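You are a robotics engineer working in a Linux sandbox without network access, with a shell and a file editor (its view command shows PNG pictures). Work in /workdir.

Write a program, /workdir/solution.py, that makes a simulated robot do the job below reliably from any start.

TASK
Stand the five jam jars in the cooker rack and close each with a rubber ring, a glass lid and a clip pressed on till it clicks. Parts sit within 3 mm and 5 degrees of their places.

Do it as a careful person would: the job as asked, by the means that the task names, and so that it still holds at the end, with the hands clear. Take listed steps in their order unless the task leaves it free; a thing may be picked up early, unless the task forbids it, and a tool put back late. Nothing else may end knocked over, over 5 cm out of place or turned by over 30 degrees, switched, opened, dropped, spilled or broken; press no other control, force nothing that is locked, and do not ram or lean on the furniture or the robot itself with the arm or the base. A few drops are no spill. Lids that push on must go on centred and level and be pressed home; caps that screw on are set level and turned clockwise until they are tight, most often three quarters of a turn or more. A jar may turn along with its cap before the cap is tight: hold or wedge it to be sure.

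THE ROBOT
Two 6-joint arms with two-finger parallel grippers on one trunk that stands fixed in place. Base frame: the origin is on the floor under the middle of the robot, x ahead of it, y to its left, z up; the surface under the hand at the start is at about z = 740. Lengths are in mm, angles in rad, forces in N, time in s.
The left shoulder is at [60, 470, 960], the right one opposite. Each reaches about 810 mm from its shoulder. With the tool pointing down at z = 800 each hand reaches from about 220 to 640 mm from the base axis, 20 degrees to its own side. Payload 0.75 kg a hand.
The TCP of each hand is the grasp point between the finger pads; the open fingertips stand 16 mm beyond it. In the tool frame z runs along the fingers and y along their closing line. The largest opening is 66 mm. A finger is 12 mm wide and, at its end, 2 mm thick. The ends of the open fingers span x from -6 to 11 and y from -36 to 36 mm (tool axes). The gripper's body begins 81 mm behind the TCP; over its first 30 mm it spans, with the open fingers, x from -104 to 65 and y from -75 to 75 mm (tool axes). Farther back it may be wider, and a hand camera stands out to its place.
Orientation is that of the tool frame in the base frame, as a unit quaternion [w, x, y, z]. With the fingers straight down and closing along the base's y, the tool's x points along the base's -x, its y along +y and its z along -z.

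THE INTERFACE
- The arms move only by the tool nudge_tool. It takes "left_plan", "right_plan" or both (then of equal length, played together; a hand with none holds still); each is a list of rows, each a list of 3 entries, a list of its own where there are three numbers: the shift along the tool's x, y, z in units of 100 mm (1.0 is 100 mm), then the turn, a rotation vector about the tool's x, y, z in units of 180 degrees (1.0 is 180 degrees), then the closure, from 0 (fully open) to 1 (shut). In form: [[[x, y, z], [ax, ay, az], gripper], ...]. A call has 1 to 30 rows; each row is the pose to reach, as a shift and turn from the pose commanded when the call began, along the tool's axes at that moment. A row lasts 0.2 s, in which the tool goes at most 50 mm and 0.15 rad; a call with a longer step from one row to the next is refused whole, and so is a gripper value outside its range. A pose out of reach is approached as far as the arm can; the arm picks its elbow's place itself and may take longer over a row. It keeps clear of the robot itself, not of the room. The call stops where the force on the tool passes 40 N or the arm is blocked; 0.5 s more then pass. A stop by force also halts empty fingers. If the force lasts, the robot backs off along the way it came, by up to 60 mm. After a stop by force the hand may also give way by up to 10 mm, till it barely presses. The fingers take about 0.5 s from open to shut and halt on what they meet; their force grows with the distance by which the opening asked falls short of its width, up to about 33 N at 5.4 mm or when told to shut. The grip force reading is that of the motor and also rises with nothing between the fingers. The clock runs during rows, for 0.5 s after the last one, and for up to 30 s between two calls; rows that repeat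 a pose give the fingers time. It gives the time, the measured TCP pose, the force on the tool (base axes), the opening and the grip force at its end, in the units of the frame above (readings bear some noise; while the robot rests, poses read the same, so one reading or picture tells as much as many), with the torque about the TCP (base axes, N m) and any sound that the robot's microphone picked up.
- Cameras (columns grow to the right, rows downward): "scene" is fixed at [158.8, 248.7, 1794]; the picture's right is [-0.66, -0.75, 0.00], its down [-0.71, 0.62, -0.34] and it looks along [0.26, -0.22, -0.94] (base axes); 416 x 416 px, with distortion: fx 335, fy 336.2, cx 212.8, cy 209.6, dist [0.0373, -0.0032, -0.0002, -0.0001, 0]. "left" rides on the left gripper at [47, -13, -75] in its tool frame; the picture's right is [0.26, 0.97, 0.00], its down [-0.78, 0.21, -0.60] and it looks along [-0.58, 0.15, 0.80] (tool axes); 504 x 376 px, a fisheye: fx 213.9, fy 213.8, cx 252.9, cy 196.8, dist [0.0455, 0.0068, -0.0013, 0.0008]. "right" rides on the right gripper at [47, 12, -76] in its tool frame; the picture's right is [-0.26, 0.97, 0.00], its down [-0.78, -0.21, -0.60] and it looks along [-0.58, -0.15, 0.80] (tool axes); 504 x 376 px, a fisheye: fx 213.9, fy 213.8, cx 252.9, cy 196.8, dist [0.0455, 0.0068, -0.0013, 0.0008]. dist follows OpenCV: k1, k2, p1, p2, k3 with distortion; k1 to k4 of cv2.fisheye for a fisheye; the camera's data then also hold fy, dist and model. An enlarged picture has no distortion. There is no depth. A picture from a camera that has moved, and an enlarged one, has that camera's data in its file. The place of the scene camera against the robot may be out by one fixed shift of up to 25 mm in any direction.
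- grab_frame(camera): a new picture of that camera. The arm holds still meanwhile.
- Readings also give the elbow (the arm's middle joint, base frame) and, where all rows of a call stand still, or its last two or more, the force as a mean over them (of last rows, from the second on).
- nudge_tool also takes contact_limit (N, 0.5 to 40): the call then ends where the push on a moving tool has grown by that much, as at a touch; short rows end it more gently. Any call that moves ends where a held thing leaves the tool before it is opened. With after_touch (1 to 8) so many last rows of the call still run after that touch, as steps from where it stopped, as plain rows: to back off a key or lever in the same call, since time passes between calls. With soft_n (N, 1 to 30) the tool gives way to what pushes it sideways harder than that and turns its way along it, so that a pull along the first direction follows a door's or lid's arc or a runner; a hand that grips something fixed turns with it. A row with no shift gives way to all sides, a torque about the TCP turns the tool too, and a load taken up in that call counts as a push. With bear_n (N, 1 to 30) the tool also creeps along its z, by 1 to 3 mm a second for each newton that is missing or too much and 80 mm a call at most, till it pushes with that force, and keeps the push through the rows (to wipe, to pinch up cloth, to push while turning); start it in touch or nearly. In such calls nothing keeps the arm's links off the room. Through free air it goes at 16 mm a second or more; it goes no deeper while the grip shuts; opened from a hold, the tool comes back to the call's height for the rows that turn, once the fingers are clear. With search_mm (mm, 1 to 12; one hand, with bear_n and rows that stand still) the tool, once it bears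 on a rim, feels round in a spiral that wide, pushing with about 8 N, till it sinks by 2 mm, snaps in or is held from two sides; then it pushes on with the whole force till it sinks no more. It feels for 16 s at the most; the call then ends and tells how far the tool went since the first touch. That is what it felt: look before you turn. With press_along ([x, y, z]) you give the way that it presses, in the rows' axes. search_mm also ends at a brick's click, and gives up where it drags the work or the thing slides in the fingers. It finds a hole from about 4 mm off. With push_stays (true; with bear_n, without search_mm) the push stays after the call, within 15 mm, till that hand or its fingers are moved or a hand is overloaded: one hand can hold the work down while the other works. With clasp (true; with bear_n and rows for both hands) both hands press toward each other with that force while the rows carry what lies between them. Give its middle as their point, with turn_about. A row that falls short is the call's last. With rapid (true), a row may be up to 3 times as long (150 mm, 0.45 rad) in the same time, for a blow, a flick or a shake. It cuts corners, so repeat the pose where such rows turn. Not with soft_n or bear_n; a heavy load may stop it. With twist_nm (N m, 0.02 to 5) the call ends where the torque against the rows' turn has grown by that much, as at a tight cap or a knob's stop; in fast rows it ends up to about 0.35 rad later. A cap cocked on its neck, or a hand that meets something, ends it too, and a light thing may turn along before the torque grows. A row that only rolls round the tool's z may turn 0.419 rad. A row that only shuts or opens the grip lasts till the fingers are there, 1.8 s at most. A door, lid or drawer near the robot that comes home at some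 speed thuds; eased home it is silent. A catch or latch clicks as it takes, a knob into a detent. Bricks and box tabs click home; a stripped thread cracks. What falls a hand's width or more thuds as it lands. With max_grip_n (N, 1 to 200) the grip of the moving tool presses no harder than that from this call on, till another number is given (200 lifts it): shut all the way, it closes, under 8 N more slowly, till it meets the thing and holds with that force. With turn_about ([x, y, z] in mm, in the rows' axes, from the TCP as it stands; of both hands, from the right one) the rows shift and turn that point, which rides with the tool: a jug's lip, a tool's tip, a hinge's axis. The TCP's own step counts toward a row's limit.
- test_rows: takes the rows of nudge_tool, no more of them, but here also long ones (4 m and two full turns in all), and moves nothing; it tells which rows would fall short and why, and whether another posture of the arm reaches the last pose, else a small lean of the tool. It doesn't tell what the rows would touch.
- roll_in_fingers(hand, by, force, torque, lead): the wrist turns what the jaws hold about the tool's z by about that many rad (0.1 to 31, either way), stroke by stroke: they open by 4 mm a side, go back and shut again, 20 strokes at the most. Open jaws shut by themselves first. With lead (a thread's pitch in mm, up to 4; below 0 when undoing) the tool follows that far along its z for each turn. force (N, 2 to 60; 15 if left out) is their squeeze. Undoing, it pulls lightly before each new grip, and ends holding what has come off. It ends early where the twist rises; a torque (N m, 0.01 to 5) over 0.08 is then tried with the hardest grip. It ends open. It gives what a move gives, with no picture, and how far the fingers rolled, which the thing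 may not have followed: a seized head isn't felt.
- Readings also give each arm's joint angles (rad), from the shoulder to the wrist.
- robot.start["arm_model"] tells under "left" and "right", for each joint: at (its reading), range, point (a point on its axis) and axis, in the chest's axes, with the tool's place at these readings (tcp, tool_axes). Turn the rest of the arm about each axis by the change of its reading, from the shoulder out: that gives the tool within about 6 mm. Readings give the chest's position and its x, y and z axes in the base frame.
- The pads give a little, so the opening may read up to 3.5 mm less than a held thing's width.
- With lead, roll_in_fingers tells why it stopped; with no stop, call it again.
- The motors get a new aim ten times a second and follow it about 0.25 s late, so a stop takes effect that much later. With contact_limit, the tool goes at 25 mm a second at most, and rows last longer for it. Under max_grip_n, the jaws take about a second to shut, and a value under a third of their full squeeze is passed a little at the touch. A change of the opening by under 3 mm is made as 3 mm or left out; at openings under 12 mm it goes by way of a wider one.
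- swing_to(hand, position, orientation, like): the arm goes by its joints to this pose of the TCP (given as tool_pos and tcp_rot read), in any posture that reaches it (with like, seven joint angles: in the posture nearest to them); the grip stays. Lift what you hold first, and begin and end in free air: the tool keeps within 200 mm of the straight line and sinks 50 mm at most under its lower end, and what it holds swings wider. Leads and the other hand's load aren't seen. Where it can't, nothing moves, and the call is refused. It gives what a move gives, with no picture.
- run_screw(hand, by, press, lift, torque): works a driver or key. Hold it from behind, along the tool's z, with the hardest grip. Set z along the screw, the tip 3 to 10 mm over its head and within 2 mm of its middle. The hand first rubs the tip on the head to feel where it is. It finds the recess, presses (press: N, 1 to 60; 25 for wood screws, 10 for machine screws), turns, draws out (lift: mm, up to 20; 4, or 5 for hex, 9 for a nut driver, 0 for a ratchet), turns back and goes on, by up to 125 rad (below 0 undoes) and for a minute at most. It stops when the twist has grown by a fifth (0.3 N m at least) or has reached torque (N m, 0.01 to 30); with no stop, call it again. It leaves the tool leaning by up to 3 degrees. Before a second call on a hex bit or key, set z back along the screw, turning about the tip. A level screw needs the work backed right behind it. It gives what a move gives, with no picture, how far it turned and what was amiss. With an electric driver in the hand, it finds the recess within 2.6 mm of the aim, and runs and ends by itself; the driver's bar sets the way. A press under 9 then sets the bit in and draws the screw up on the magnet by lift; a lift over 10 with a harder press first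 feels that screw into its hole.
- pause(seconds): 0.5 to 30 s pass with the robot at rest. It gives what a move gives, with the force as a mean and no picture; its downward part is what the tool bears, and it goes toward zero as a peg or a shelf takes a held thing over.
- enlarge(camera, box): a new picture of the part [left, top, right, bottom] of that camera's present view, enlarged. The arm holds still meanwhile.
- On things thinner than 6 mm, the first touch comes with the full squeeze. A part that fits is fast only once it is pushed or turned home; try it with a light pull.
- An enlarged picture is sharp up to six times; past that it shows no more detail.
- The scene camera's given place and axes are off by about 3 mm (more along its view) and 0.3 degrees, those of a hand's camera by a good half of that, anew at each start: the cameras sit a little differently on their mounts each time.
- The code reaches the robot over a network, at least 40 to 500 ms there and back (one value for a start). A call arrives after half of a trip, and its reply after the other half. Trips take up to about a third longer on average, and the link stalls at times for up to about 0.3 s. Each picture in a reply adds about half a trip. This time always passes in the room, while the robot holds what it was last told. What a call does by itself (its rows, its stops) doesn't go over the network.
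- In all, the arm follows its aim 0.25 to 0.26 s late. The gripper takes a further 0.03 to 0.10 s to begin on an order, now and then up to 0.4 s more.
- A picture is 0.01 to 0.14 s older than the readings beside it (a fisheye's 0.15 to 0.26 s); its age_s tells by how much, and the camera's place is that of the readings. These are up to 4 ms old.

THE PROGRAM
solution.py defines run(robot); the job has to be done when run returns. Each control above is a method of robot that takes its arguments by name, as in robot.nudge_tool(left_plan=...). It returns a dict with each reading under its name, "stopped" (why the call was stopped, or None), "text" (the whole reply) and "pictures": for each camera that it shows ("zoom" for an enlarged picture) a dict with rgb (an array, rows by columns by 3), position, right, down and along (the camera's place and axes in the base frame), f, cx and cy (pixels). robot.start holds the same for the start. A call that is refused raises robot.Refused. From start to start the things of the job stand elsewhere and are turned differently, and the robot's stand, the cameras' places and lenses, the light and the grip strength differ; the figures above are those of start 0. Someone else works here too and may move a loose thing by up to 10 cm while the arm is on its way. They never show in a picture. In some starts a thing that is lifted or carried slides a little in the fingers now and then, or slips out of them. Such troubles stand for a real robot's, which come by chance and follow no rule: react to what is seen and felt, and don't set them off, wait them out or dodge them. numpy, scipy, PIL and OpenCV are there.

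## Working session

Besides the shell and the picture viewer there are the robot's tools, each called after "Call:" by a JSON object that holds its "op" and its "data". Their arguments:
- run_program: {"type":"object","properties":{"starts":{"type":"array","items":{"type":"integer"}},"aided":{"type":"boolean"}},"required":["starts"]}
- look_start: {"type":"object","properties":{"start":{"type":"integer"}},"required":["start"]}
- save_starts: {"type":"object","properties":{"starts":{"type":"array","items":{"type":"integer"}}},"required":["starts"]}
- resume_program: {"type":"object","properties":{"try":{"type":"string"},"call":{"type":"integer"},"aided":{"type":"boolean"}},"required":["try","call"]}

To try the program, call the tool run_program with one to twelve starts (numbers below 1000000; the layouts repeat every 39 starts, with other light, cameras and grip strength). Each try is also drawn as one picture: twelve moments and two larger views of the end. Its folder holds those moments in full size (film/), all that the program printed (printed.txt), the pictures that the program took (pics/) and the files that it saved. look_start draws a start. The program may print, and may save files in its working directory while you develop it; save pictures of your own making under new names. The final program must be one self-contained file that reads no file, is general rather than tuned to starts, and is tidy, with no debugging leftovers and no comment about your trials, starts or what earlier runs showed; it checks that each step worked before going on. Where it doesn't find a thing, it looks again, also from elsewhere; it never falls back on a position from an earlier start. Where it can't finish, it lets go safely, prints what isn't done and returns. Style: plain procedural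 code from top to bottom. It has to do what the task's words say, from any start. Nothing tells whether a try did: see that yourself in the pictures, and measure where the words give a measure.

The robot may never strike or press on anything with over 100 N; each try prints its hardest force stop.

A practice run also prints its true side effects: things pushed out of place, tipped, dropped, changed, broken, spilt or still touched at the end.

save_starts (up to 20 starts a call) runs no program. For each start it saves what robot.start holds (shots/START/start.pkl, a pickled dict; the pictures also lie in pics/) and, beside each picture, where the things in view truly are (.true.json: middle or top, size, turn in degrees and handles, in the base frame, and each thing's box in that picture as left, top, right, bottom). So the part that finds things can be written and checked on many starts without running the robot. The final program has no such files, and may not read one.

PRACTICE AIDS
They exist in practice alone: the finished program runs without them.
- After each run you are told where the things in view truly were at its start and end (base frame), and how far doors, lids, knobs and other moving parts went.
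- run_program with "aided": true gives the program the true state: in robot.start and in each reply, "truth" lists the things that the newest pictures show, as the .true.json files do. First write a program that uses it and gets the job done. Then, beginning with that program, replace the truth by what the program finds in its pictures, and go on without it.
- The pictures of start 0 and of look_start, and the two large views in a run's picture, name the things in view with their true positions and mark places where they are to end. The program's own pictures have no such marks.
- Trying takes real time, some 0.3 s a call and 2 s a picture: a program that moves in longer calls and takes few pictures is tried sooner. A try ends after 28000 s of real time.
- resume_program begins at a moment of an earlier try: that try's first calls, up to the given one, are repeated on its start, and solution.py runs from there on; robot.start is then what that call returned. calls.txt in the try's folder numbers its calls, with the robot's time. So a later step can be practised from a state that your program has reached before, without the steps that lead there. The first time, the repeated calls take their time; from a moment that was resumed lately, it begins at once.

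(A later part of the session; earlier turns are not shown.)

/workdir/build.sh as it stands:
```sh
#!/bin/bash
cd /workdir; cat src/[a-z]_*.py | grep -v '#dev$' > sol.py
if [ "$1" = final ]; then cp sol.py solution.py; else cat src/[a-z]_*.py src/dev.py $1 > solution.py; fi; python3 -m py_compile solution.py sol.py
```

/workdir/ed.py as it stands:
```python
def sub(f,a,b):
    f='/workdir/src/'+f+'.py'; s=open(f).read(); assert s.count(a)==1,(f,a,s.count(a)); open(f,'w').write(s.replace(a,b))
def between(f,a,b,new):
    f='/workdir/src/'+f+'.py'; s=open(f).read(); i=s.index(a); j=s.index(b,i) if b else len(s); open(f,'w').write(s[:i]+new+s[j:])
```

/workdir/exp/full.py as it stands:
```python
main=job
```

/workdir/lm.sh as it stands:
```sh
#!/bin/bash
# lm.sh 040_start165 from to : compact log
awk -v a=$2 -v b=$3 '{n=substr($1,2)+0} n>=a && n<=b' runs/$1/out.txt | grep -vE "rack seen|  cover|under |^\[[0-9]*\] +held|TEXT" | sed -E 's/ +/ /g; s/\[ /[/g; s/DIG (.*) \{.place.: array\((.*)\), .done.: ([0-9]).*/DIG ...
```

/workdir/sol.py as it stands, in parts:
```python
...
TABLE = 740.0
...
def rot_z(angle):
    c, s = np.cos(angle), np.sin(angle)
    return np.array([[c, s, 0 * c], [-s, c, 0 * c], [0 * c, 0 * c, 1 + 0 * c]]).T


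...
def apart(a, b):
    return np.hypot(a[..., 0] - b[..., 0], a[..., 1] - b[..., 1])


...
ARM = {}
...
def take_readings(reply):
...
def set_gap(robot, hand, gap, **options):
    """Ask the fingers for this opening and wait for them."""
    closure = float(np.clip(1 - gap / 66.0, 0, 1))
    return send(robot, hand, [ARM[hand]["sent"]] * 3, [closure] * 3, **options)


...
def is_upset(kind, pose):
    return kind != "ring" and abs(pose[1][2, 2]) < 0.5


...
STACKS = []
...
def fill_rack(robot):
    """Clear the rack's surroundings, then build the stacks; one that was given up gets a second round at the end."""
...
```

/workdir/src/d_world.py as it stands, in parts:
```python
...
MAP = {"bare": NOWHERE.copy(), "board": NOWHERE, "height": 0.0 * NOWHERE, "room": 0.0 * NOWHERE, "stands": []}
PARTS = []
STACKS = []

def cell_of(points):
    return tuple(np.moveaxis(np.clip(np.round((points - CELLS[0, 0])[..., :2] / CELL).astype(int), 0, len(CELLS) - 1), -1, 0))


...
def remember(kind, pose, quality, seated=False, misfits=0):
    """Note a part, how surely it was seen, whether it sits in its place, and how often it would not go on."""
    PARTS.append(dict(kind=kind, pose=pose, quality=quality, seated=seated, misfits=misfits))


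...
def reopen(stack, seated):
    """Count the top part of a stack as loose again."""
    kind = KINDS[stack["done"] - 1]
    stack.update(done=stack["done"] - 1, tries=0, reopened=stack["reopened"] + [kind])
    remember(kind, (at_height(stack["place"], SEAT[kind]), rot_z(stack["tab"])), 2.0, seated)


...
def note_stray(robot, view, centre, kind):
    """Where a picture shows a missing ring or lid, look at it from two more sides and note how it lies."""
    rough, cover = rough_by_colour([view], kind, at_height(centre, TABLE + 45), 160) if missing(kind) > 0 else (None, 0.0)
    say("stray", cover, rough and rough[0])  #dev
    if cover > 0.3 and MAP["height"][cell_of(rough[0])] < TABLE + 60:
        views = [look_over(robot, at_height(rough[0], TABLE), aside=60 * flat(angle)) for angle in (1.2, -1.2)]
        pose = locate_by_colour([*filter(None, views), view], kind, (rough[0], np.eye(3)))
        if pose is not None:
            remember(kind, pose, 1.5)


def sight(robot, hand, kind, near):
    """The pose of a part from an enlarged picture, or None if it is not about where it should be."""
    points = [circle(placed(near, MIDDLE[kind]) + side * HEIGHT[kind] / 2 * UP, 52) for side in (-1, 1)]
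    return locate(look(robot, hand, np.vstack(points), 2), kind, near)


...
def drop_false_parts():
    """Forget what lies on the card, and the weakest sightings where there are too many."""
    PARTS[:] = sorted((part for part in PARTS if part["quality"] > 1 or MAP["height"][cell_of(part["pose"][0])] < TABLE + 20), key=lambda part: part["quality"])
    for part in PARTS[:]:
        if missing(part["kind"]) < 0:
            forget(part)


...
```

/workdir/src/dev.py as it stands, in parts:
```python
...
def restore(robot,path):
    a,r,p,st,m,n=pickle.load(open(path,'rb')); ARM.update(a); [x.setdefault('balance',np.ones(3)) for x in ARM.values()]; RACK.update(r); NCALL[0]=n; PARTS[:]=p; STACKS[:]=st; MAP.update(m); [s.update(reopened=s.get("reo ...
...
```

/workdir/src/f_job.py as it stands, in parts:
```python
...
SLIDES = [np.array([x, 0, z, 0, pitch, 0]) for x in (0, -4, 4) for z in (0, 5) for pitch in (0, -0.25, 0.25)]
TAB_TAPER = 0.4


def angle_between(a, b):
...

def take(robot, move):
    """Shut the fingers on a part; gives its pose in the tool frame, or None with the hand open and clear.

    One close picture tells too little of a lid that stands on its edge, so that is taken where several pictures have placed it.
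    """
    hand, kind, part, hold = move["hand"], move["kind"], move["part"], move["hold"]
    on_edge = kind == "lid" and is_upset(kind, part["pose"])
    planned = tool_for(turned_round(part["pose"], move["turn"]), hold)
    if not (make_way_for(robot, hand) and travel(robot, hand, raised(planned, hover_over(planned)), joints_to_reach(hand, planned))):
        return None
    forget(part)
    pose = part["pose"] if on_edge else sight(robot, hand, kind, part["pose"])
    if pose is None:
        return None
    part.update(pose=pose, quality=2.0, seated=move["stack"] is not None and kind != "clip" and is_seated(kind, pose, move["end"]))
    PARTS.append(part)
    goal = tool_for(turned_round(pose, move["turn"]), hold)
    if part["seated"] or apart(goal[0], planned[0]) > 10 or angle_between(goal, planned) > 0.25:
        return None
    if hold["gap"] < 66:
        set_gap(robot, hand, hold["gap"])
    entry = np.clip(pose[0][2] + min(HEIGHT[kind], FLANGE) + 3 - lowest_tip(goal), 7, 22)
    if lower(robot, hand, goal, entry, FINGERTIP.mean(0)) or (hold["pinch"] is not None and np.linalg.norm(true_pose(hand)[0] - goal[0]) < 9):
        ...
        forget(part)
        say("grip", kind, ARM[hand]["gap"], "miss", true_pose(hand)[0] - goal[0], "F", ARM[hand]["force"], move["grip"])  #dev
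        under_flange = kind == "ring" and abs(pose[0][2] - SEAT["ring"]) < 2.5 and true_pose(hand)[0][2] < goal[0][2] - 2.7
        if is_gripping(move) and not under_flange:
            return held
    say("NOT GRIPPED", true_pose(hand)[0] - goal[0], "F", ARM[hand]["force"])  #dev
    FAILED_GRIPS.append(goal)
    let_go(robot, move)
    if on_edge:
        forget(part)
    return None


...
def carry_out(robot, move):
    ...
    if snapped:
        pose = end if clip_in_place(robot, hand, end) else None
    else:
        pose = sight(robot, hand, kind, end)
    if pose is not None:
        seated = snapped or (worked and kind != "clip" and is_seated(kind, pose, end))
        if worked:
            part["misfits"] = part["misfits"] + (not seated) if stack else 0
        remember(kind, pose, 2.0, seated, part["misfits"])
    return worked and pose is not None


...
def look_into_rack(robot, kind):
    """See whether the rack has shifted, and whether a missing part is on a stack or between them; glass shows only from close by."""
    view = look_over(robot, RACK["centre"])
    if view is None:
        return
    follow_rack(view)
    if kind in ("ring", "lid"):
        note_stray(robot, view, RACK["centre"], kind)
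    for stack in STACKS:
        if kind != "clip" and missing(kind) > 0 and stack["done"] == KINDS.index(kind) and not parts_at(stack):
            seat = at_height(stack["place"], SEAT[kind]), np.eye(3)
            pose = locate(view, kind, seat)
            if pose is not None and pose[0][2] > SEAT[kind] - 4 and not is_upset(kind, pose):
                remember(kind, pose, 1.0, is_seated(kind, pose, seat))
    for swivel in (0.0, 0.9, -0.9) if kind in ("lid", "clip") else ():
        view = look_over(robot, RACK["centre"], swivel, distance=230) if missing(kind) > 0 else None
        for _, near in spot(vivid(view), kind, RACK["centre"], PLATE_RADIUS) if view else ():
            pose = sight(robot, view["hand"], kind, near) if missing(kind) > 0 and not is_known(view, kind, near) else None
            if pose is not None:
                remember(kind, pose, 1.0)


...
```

```bash
cd /workdir && grep -n "1\.5)\|2\.0\|1\.0[,)]\|\"quality\"\] > 1" src/d_world.py src/f_job.py | cut -c1-170; python3 - <<'E'
from ed import *
import re
sub('d_world','''PARTS = []
''','''# How surely a part was seen; the fits of a survey score below these.
GLIMPSED, SOUGHT_OUT, SIGHTED = 1.0, 1.5, 2.0
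PARTS = []
''')
sub('d_world','rot_z(stack["tab"])), 2.0, seated)','rot_z(stack["tab"])), SIGHTED, seated)')
s=open('src/d_world.py').read(); assert s.count('remember(kind, pose, 1.5)')==2; open('src/d_world.py','w').write(s.replace('remember(kind, pose, 1.5)','remember(kind, pose, SOUGHT_OUT)'))
sub('d_world','''    PARTS[:] = sorted((part for part in PARTS if part["quality"] > 1 or MAP["height"][cell_of(part["pose"][0])] < TABLE + 20), key=lambda part: part["quality"])
''','''    kept = [part for part in PARTS if part["quality"] > GLIMPSED or MAP["height"][cell_of(part["pose"][0])] < TABLE + 20]
    PARTS[:] = sorted(kept, key=lambda part: part["quality"])
''')
sub('f_job','quality=2.0','quality=SIGHTED')
sub('f_job','remember(kind, pose, 2.0, seated','remember(kind, pose, SIGHTED, seated')
sub('f_job','remember(kind, pose, 1.0, is_seated','remember(kind, pose, GLIMPSED, is_seated')
sub('f_job','remember(kind, pose, 1.0)','remember(kind, pose, GLIMPSED)')
sub('f_job','''def take(robot, move):
    """Shut the fingers on a part; gives its pose in the tool frame, or None with the hand open and clear.

    One close picture tells too little of a lid that stands on its edge, so that is taken where several pictures have placed it.
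    """
    hand, kind, part, hold = move["hand"], move["kind"], move["part"], move["hold"]
    on_edge = kind == "lid" and is_upset(kind, part["pose"])
''','''def is_hard_to_see(part):
    """Whether one close picture tells too little: of a lid on its edge, or of what searches keep finding where it showed nothing."""
    misses = sum(apart(place, part["pose"][0]) < 8 for place in NOT_SIGHTED)
    return (part["kind"] == "lid" and is_upset("lid", part["pose"])) or (part["quality"] == SOUGHT_OUT and misses >= 2)


def take(robot, move):
    """Shut the fingers on a part; gives its pose in the tool frame, or None with the hand open and clear."""
    hand, kind, part, hold = move["hand"], move["kind"], move["part"], move["hold"]
    as_noted = is_hard_to_see(part)
''')
sub('f_job','''    pose = part["pose"] if on_edge else sight(robot, hand, kind, part["pose"])
    if pose is None:
''','''    pose = part["pose"] if as_noted else sight(robot, hand, kind, part["pose"])
    if pose is None:
        NOT_SIGHTED.append(part["pose"][0])
''')
sub('f_job','    if on_edge:\n','    if as_noted:\n')
sub('f_job','TAB_TAPER = 0.4\n','TAB_TAPER = 0.4\nNOT_SIGHTED = []\n')
E
./build.sh exp/full.py; sed -n 1,3p runs/060_start373/calls.txt; grep -n "kept" runs/060_start373/out.txt; cat exp/replay.py
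```

```text
src/d_world.py:79:    remember(kind, (at_height(stack["place"], SEAT[kind]), rot_z(stack["tab"])), 2.0, seated)
src/d_world.py:200:            remember(kind, pose, 1.5)
src/d_world.py:217:                remember(kind, pose, 1.5)
src/d_world.py:237:            MAP["bare"] |= is_table(sample(log_colours(view, 1.5), project(view, CELLS))) & (apart(CELLS, centre) < 260)
src/d_world.py:252:    PARTS[:] = sorted((part for part in PARTS if part["quality"] > 1 or MAP["height"][cell_of(part["pose"][0])] < TABLE + 20), key=lambda part: part["q
src/f_job.py:102:    part.update(pose=pose, quality=2.0, seated=move["stack"] is not None and kind != "clip" and is_seated(kind, pose, move["end"]))
src/f_job.py:180:        goal = raised(composed(there, inverted(held)), 1.5 if kind == "ring" else -1.0)
src/f_job.py:246:        remember(kind, pose, 2.0, seated, part["misfits"])
src/f_job.py:308:                remember(kind, pose, 1.0, is_seated(kind, pose, seat))
src/f_job.py:314:                remember(kind, pose, 1.0)
1 2.4 s swing_to
2 3.4 s nudge_tool
3 5.9 s swing_to
4:[138] kept state
5:[138] kept state
41:[278] kept state
95:[439] kept state
292:[1026] kept end
RUN='046_start23'; FROM=454; TO=461; HAND_='right'; GAPS={455:32,462:0,463:32}
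def main(robot):
    import glob
    restore(robot,glob.glob(f'/workdir/runs/{RUN}/end_*.pkl')[0]); NCALL[0]=0
    L={e['call']:e for e in pickle.load(open(f'/workdir/runs/{RUN}/log.pkl','rb'))}
    take_readings(robot.start); h=HAND_; ARM[h]['sent']=tool_at(h,L[FROM-1]['cmd'][-1]); ARM[h]['closure']=0.0
    def snap(c):
        look(robot,h,circle(np.array([650,-68,760.]),70))
        r=robot.grab_frame(camera='scene')
        say(c,ARM[h]['read'][0],ARM[h]['force'],ARM[h]['gap'],[t.get('middle_mm') or list(t.values())[1:3] for t in r['truth'] if 'ring' in t['name']][:2])
    def shut(n,gap=0,rows=3):
        r=take_readings(robot.nudge_tool(right_plan=[[[0,0,0],[0,0,0],1-gap/66]]*rows,max_grip_n=n)); ARM[h]['closure']=1-gap/66; say('shut',n,r['right_grasp_force'],r['time'],r['text'][:0])
    snap(FROM)
    for c in range(FROM+1,TO+1):
        if c in GAPS: set_gap(robot,h,GAPS[c])
        else: send(robot,h,[tool_at(h,q) for q in L[c]['cmd']])
    snap(c)
    for n in (4,8,14,200):
        shut(n); snap(n)
```

```bash
cd /workdir && cat > exp/res2.py <<'E'
CAP[0]=700
def main(robot):
    restore(robot,'/workdir/runs/060_start373/state_439.pkl'); take_readings(robot.start)
    ARM['right'].update(sent=ARM['right']['read'],parked=False); set_gap(robot,'right',66)
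    fill_rack(robot)
_work_on=work_on
def work_on(robot,stack):
    if all(s['done']>=3 for s in STACKS):
        for s in STACKS: s['tries']=99
        return
    _work_on(robot,stack)
E
./build.sh exp/res2.py
```

```text
(no output)
```

Call:
{"op": "resume_program", "data": {"try": "060_start373", "call": 453}}

```text
start 373: the program ran to its end; ended at 1049 s after 200 calls; force stops 0; side effects: none; picture: runs/061_start373/film.png
truly, at the start (base frame, mm): cooker rack middle [485.0, 21.0, 761.0], turned -8.0 degrees; jam jar middle [570.0, 328.0, 773.0], turned -67.0 degrees; rubber ring middle [592.0, -168.0, 761.0], turned -70.0 degrees; glass lid middle [426.0, -360.0, 745.0], turned 10.0 degrees; jam jar middle [720.0, 322.0, 773.0], turned 152.0 degrees; rubber ring middle [592.0, -251.0, 761.0], turned -125.0 degrees; glass lid middle [413.0, -209.0, 745.0], turned -18.0 degrees; jam jar middle [616.0, 213.0, 773.0], turned -48.0 degrees; rubber ring middle [592.0, -339.0, 761.0], turned -85.0 degrees; glass lid middle [681.0, -268.0, 745.0], turned 168.0 degrees; jam jar middle [603.0, 471.0, 773.0], turned -145.0 degrees; rubber ring middle [513.0, -213.0, 761.0], turned -50.0 degrees; glass lid middle [317.0, -217.0, 745.0], turned -160.0 degrees; jam jar middle [404.0, 370.0, 773.0], turned 92.0 degrees; rubber ring middle [513.0, -295.0, 761.0], turned -105.0 degrees; glass lid middle [324.0, -369.0, 745.0], turned 154.0 degrees
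truly, at the end (base frame, mm): cooker rack middle [485.0, 21.0, 761.0], turned -8.0 degrees; jam jar middle [497.0, 98.0, 781.0], turned -112.0 degrees; rubber ring middle [521.0, -47.0, 809.0], turned -14.0 degrees; glass lid middle [432.0, -33.0, 816.0], turned 122.0 degrees; jam jar middle [522.0, -44.0, 781.0], turned 122.0 degrees; rubber ring middle [558.0, 33.0, 809.0], turned -59.0 degrees; glass lid middle [561.0, 35.0, 816.0], turned 87.0 degrees; jam jar middle [561.0, 35.0, 781.0], turned -123.0 degrees; rubber ring middle [414.0, 50.0, 809.0], turned -60.0 degrees; glass lid middle [418.0, 52.0, 816.0], turned -132.0 degrees; jam jar middle [432.0, -32.0, 781.0], turned 137.0 degrees; rubber ring middle [428.0, -34.0, 809.0], turned -74.0 degrees; glass lid middle [497.0, 98.0, 816.0], turned -40.0 degrees; jam jar middle [417.0, 52.0, 781.0], turned -103.0 degrees; rubber ring middle [494.0, 95.0, 809.0], turned -58.0 degrees; glass lid middle [522.0, -45.0, 816.0], turned -85.0 degrees
```

```bash
cd /workdir && cat build.sh && ./lm.sh 061_start373 439 660 2>/dev/null | tail -40
```

```text
#!/bin/bash
cd /workdir; cat src/[a-z]_*.py | grep -v '#dev$' > sol.py
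if [ "$1" = final ]; then cp sol.py solution.py; else cat src/[a-z]_*.py src/dev.py $1 > solution.py; fi; python3 -m py_compile solution.py sol.py
[482] sight lid 0.82 [0.9 0.5 0.3] deg [0. 0. 0.]
[482] MOVE lid right 43 66 1.46 [390.9 -245.7 740. ] -> [548.6 -8.5 810. ] seat
[489] sight lid 0.69 [0.1 0. 0. ] deg [0. 0. 0.]
[494] grip lid 54.4 miss [0.6 0.2 0.7] F [-2.1 -2.1 2.1] 54.4
[507] down True miss [-0.8 0. 0.8] F [-0.4 -1.1 1.6] 54.4
[510] sight lid 0.87 [-0.9 -0.2 0. ] deg [0. 0. 105.]
[510] MOVE lid right 20 66 0.41 [295.9 -401.5 740. ] -> [506.2 -85. 810. ] seat
[515] sight lid 0.76 [-0.6 -0.4 0.1] deg [0. 0. 0.]
[523] grip lid 54.7 miss [1.9 2.1 -0.1] F [2.1 0.9 -0.6] 54.7
[533] down True miss [0.2 -1.3 1. ] F [-4.1 -3.7 1.8] 54.7
[536] sight lid 0.77 [0. -1.6 0.3] deg [0. 0. 0.]
[536] MOVE lid right 32 66 0.59 [655.8 -315.2 740. ] -> [405. 14.1 810. ] seat
[541] sight lid 0.74 [0.2 -0.2 -0.4] deg [0. 0. 0.]
[547] grip lid 54.7 miss [0.5 0.8 -0.2] F [-3.9 -1.6 1.3] 54.7
[557] down True miss [1. 0.5 1. ] F [-1.8 -2. 1.8] 54.7
[560] sight lid 0.75 [1.6 0.3 0.3] deg [0. 0. 0.]
[560] MOVE lid right 20 66 0.95 [493.7 -279.7 755.9] -> [418.9 -72.7 810. ] seat
[567] sight lid 0.4 [-0.1 0.4 0.1] deg [0. 0. 0.]
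[571] stray 0.92 [504.1 -278.3 725.8]
[577] sight lid 0.6 [-10.6 -0.9 28.6] deg [0. 0. 0.]
[580] stray 0.0 None
[580] MOVE lid right 20 66 1.01 [493.5 -279.2 754.3] -> [418.9 -72.7 810. ] seat
[584] sight lid 0.87 [0.2 0.3 4.2] deg [19.5 -1.2 0.5]
[588] stray 0.0 None
[588] MOVE lid right 20 66 0.85 [493.7 -279. 758.5] -> [418.9 -72.7 810. ] seat
[592] sight lid 0.6 [-0.1 0.9 -0.2] deg [21.2 -1. -0.2]
[597] grip lid 55.0 miss [-0.5 0.2 -1.8] F [-3.3 -1.2 2.2] 23.42
[603] HELD WIDE lid 0.61 [0.5 -0.9 -4.4] deg [-3.9 2.5 1.1]
[608] down True miss [0.7 1.3 1.3] F [-1. -1.3 3.6] 54.4
[611] sight lid 0.82 [-2.8 4.4 0.1] deg [0. 0. 135.]
[611] MOVE lid left 20 66 0.65 [416.1 -68.5 810.1] -> [418.9 -72.7 810. ] seat
[618] sight lid 0.88 [-0.2 0. 0.2] deg [0. 0. 135.]
[625] grip lid 54.4 miss [-0.1 -0.8 -0.7] F [-0.8 0.8 1.4] 22.65
[636] down True miss [0.4 -0.4 0.9] F [-1.9 3.2 3.4] 54.4
[639] sight lid 0.92 [0.7 -0.1 1.2] deg [0. 0. 150.]
[639] kept state
[639] kept state
[639] kept end
[639] real 321.32 cpu 24.06
[639] DONE [3, 3, 3, 3, 3]
```

```bash
cd /workdir && ./build.sh final && wc solution.py && python3 -m py_compile solution.py && grep -nE "#dev|\bsay\(|\bnote\(|\bkeep\(|TAG|open\(|pickle|truth|start [0-9]|trial|earlier run" solution.py | head -20; sed -n 1,140p solution.py
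```

```text
 1968 12945 98149 solution.py
725:    trials = np.random.default_rng(1).uniform(-1, 1, (2500, 6))
726:    trials[0] = 0
732:        shifts = slope @ trials.T
744:        scores -= 0.004 * ((total + trials * scale) ** 2 * (spread > 0)).sum(1)
745:        best = trials[np.argsort(-scores)[:5]].mean(0) * scale
1039:def reopen(stack, seated):
1686:        reopen(stack, seated=False)
1878:        reopen(stack, seated=True)
1904:def jar_to_open(stack, rings):
1927:    if kind == "ring" and parts and not strays and (other := jar_to_open(stack, parts)):
"""Stand five jam jars in the cooker rack and close each with a ring, a lid and a clip."""
import cv2
import numpy as np
from scipy.optimize import least_squares
from scipy.spatial.transform import Rotation

# ---------------------------------------------------------------- geometry (mm, rad)

TABLE = 740.0
UP = np.array([0.0, 0.0, 1.0])
LEVEL = 0 * UP, np.eye(3)
SIDE = {"left": -1.0, "right": 1.0}
UPPER_ARM = np.array([60.0, 0.0, 300.0])
FOREARM = 300.0
HAND = 199.75
JOINT_LOW = np.array([-2.9, -1.7, 0.45, -2.0, -1.7, -2.95])
JOINT_HIGH = np.array([2.9, 1.22, 2.95, 2.0, 2.12, 2.95])
TRUNK_EDGE = np.array([168.0, 831.0])
HAND_BALLS = np.array([[0, -33, -3, 27], [0, 33, -3, 27], [0, -21, -76, 62], [0, 21, -76, 62], [-45, 0, -105, 66.0]])
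USUAL_LAG = np.array([[0, -22, -9, 0, 0, 0], [5.5, 13, 5, 3, 2, 4]]).T * 1e-3


def turn(vector):
    return cv2.Rodrigues(np.asarray(vector, float))[0]


def turn_vector(matrix):
    return Rotation.from_matrix(matrix).as_rotvec()


def rot_y(angle):
    c, s = np.cos(angle), np.sin(angle)
    return np.array([[c, 0 * c, -s], [0 * c, 1 + 0 * c, 0 * c], [s, 0 * c, c]]).T


def rot_z(angle):
    c, s = np.cos(angle), np.sin(angle)
    return np.array([[c, s, 0 * c], [-s, c, 0 * c], [0 * c, 0 * c, 1 + 0 * c]]).T


def undone(axes):
    return np.swapaxes(axes, -1, -2)


def wrap(angle):
    return (angle + np.pi) % (2 * np.pi) - np.pi


def heading(vector):
    return np.arctan2(vector[..., 1], vector[..., 0])


def flat(angle):
    return np.array([np.cos(angle), np.sin(angle), 0.0])


def at_height(point, z):
    return np.array([point[0], point[1], z], float)


def apart(a, b):
    return np.hypot(a[..., 0] - b[..., 0], a[..., 1] - b[..., 1])


def aim(azimuth, lean):
    """Tool axes with the fingers down, leaning by lean toward azimuth and closing level."""
    return rot_z(azimuth) @ rot_y(np.pi - lean)


def placed(pose, points):
    return pose[0] + np.asarray(points, float) @ pose[1].T


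def composed(a, b):
    """Pose b, given in the frame of pose a. A pose is a place and a matrix of axes, or arrays of them."""
    return a[0] + (a[1] @ b[0][..., None])[..., 0], a[1] @ b[1]


def inverted(pose):
    return -pose[1].T @ pose[0], pose[1].T


def raised(pose, height):
    return pose[0] + height * UP, pose[1]


def moved(pose, change):
    """A pose after a shift and a turn along its own axes."""
    return composed(pose, (change[:3], turn(change[3:])))


def blend(a, b, part):
    return a[0] + (b[0] - a[0]) * part, turn(turn_vector(b[1] @ a[1].T) * part) @ a[1]


def circle(centre, radius, count=24):
    angles = (np.arange(count) + 0.5) * 2 * np.pi / count
    return np.asarray(centre, float) + radius * np.stack([np.cos(angles), np.sin(angles), 0 * angles], 1)


# ---------------------------------------------------------------- arm model

def shoulder(hand):
    return np.array([60.0, -470.0 * SIDE[hand], 960.0])


def chain(hand, q, faults=None):
    """Frames before each joint and at the tool; faults holds a small shift and turn for each."""
    s = SIDE[hand]
    turns = [rot_z(s * q[0]), rot_y(q[1]), rot_y(q[2]), rot_z(s * q[3]), rot_y(q[4]), rot_z(s * q[5]), np.eye(3)]
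    links = [0 * UP, UPPER_ARM, FOREARM * UP, 0 * UP, 0 * UP, HAND * UP, 0 * UP]
    place, axes, frames = shoulder(hand), np.eye(3), []
    for k in range(7):
        if faults is not None:
            place, axes = place + axes @ faults[k, :3], axes @ turn(faults[k, 3:])
        frames.append((place, axes))
        axes = axes @ turns[k]
        place = place + axes @ links[k]
    return frames


def tool_at(hand, q, faults=None):
    return chain(hand, q, faults)[-1]


def joints_for(hand, pose, like=None):
    """Joint angles for a pose as the motors read it, with the wrist turned as in like; out of reach, the arm is straight."""
    s, upper, bend = SIDE[hand], np.linalg.norm(UPPER_ARM), np.arctan2(UPPER_ARM[0], UPPER_ARM[2])
    wrist = pose[0] - HAND * pose[1][..., 2] - shoulder(hand)
    elbow = np.arccos(np.clip(((wrist ** 2).sum(-1) - upper ** 2 - FOREARM ** 2) / (2 * upper * FOREARM), -1, 1))
    lift = np.arctan2(apart(wrist, 0 * UP), wrist[..., 2]) - np.arctan2(FOREARM * np.sin(elbow), upper + FOREARM * np.cos(elbow))
    m = np.moveaxis(undone(rot_z(heading(wrist)) @ rot_y(lift + elbow)) @ pose[1], (-2, -1), (0, 1))
    roll = 0.0 if like is None else s * like[3]
    sign = np.where(m[0, 2] * np.cos(roll) + m[1, 2] * np.sin(roll) > (-0.3 * abs(m[1, 2]) if like is None else 0), 1.0, -1.0)
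    return np.array([s * heading(wrist), lift - bend, elbow + bend, s * np.arctan2(sign * m[1, 2], sign * m[0, 2]),
                     sign * np.arccos(np.clip(m[2, 2], -1, 1)), s * np.arctan2(sign * m[2, 1], -sign * m[2, 0])])


def finger_points(gap):
    """Points along the edges of one finger and then the other, in the tool frame."""
```

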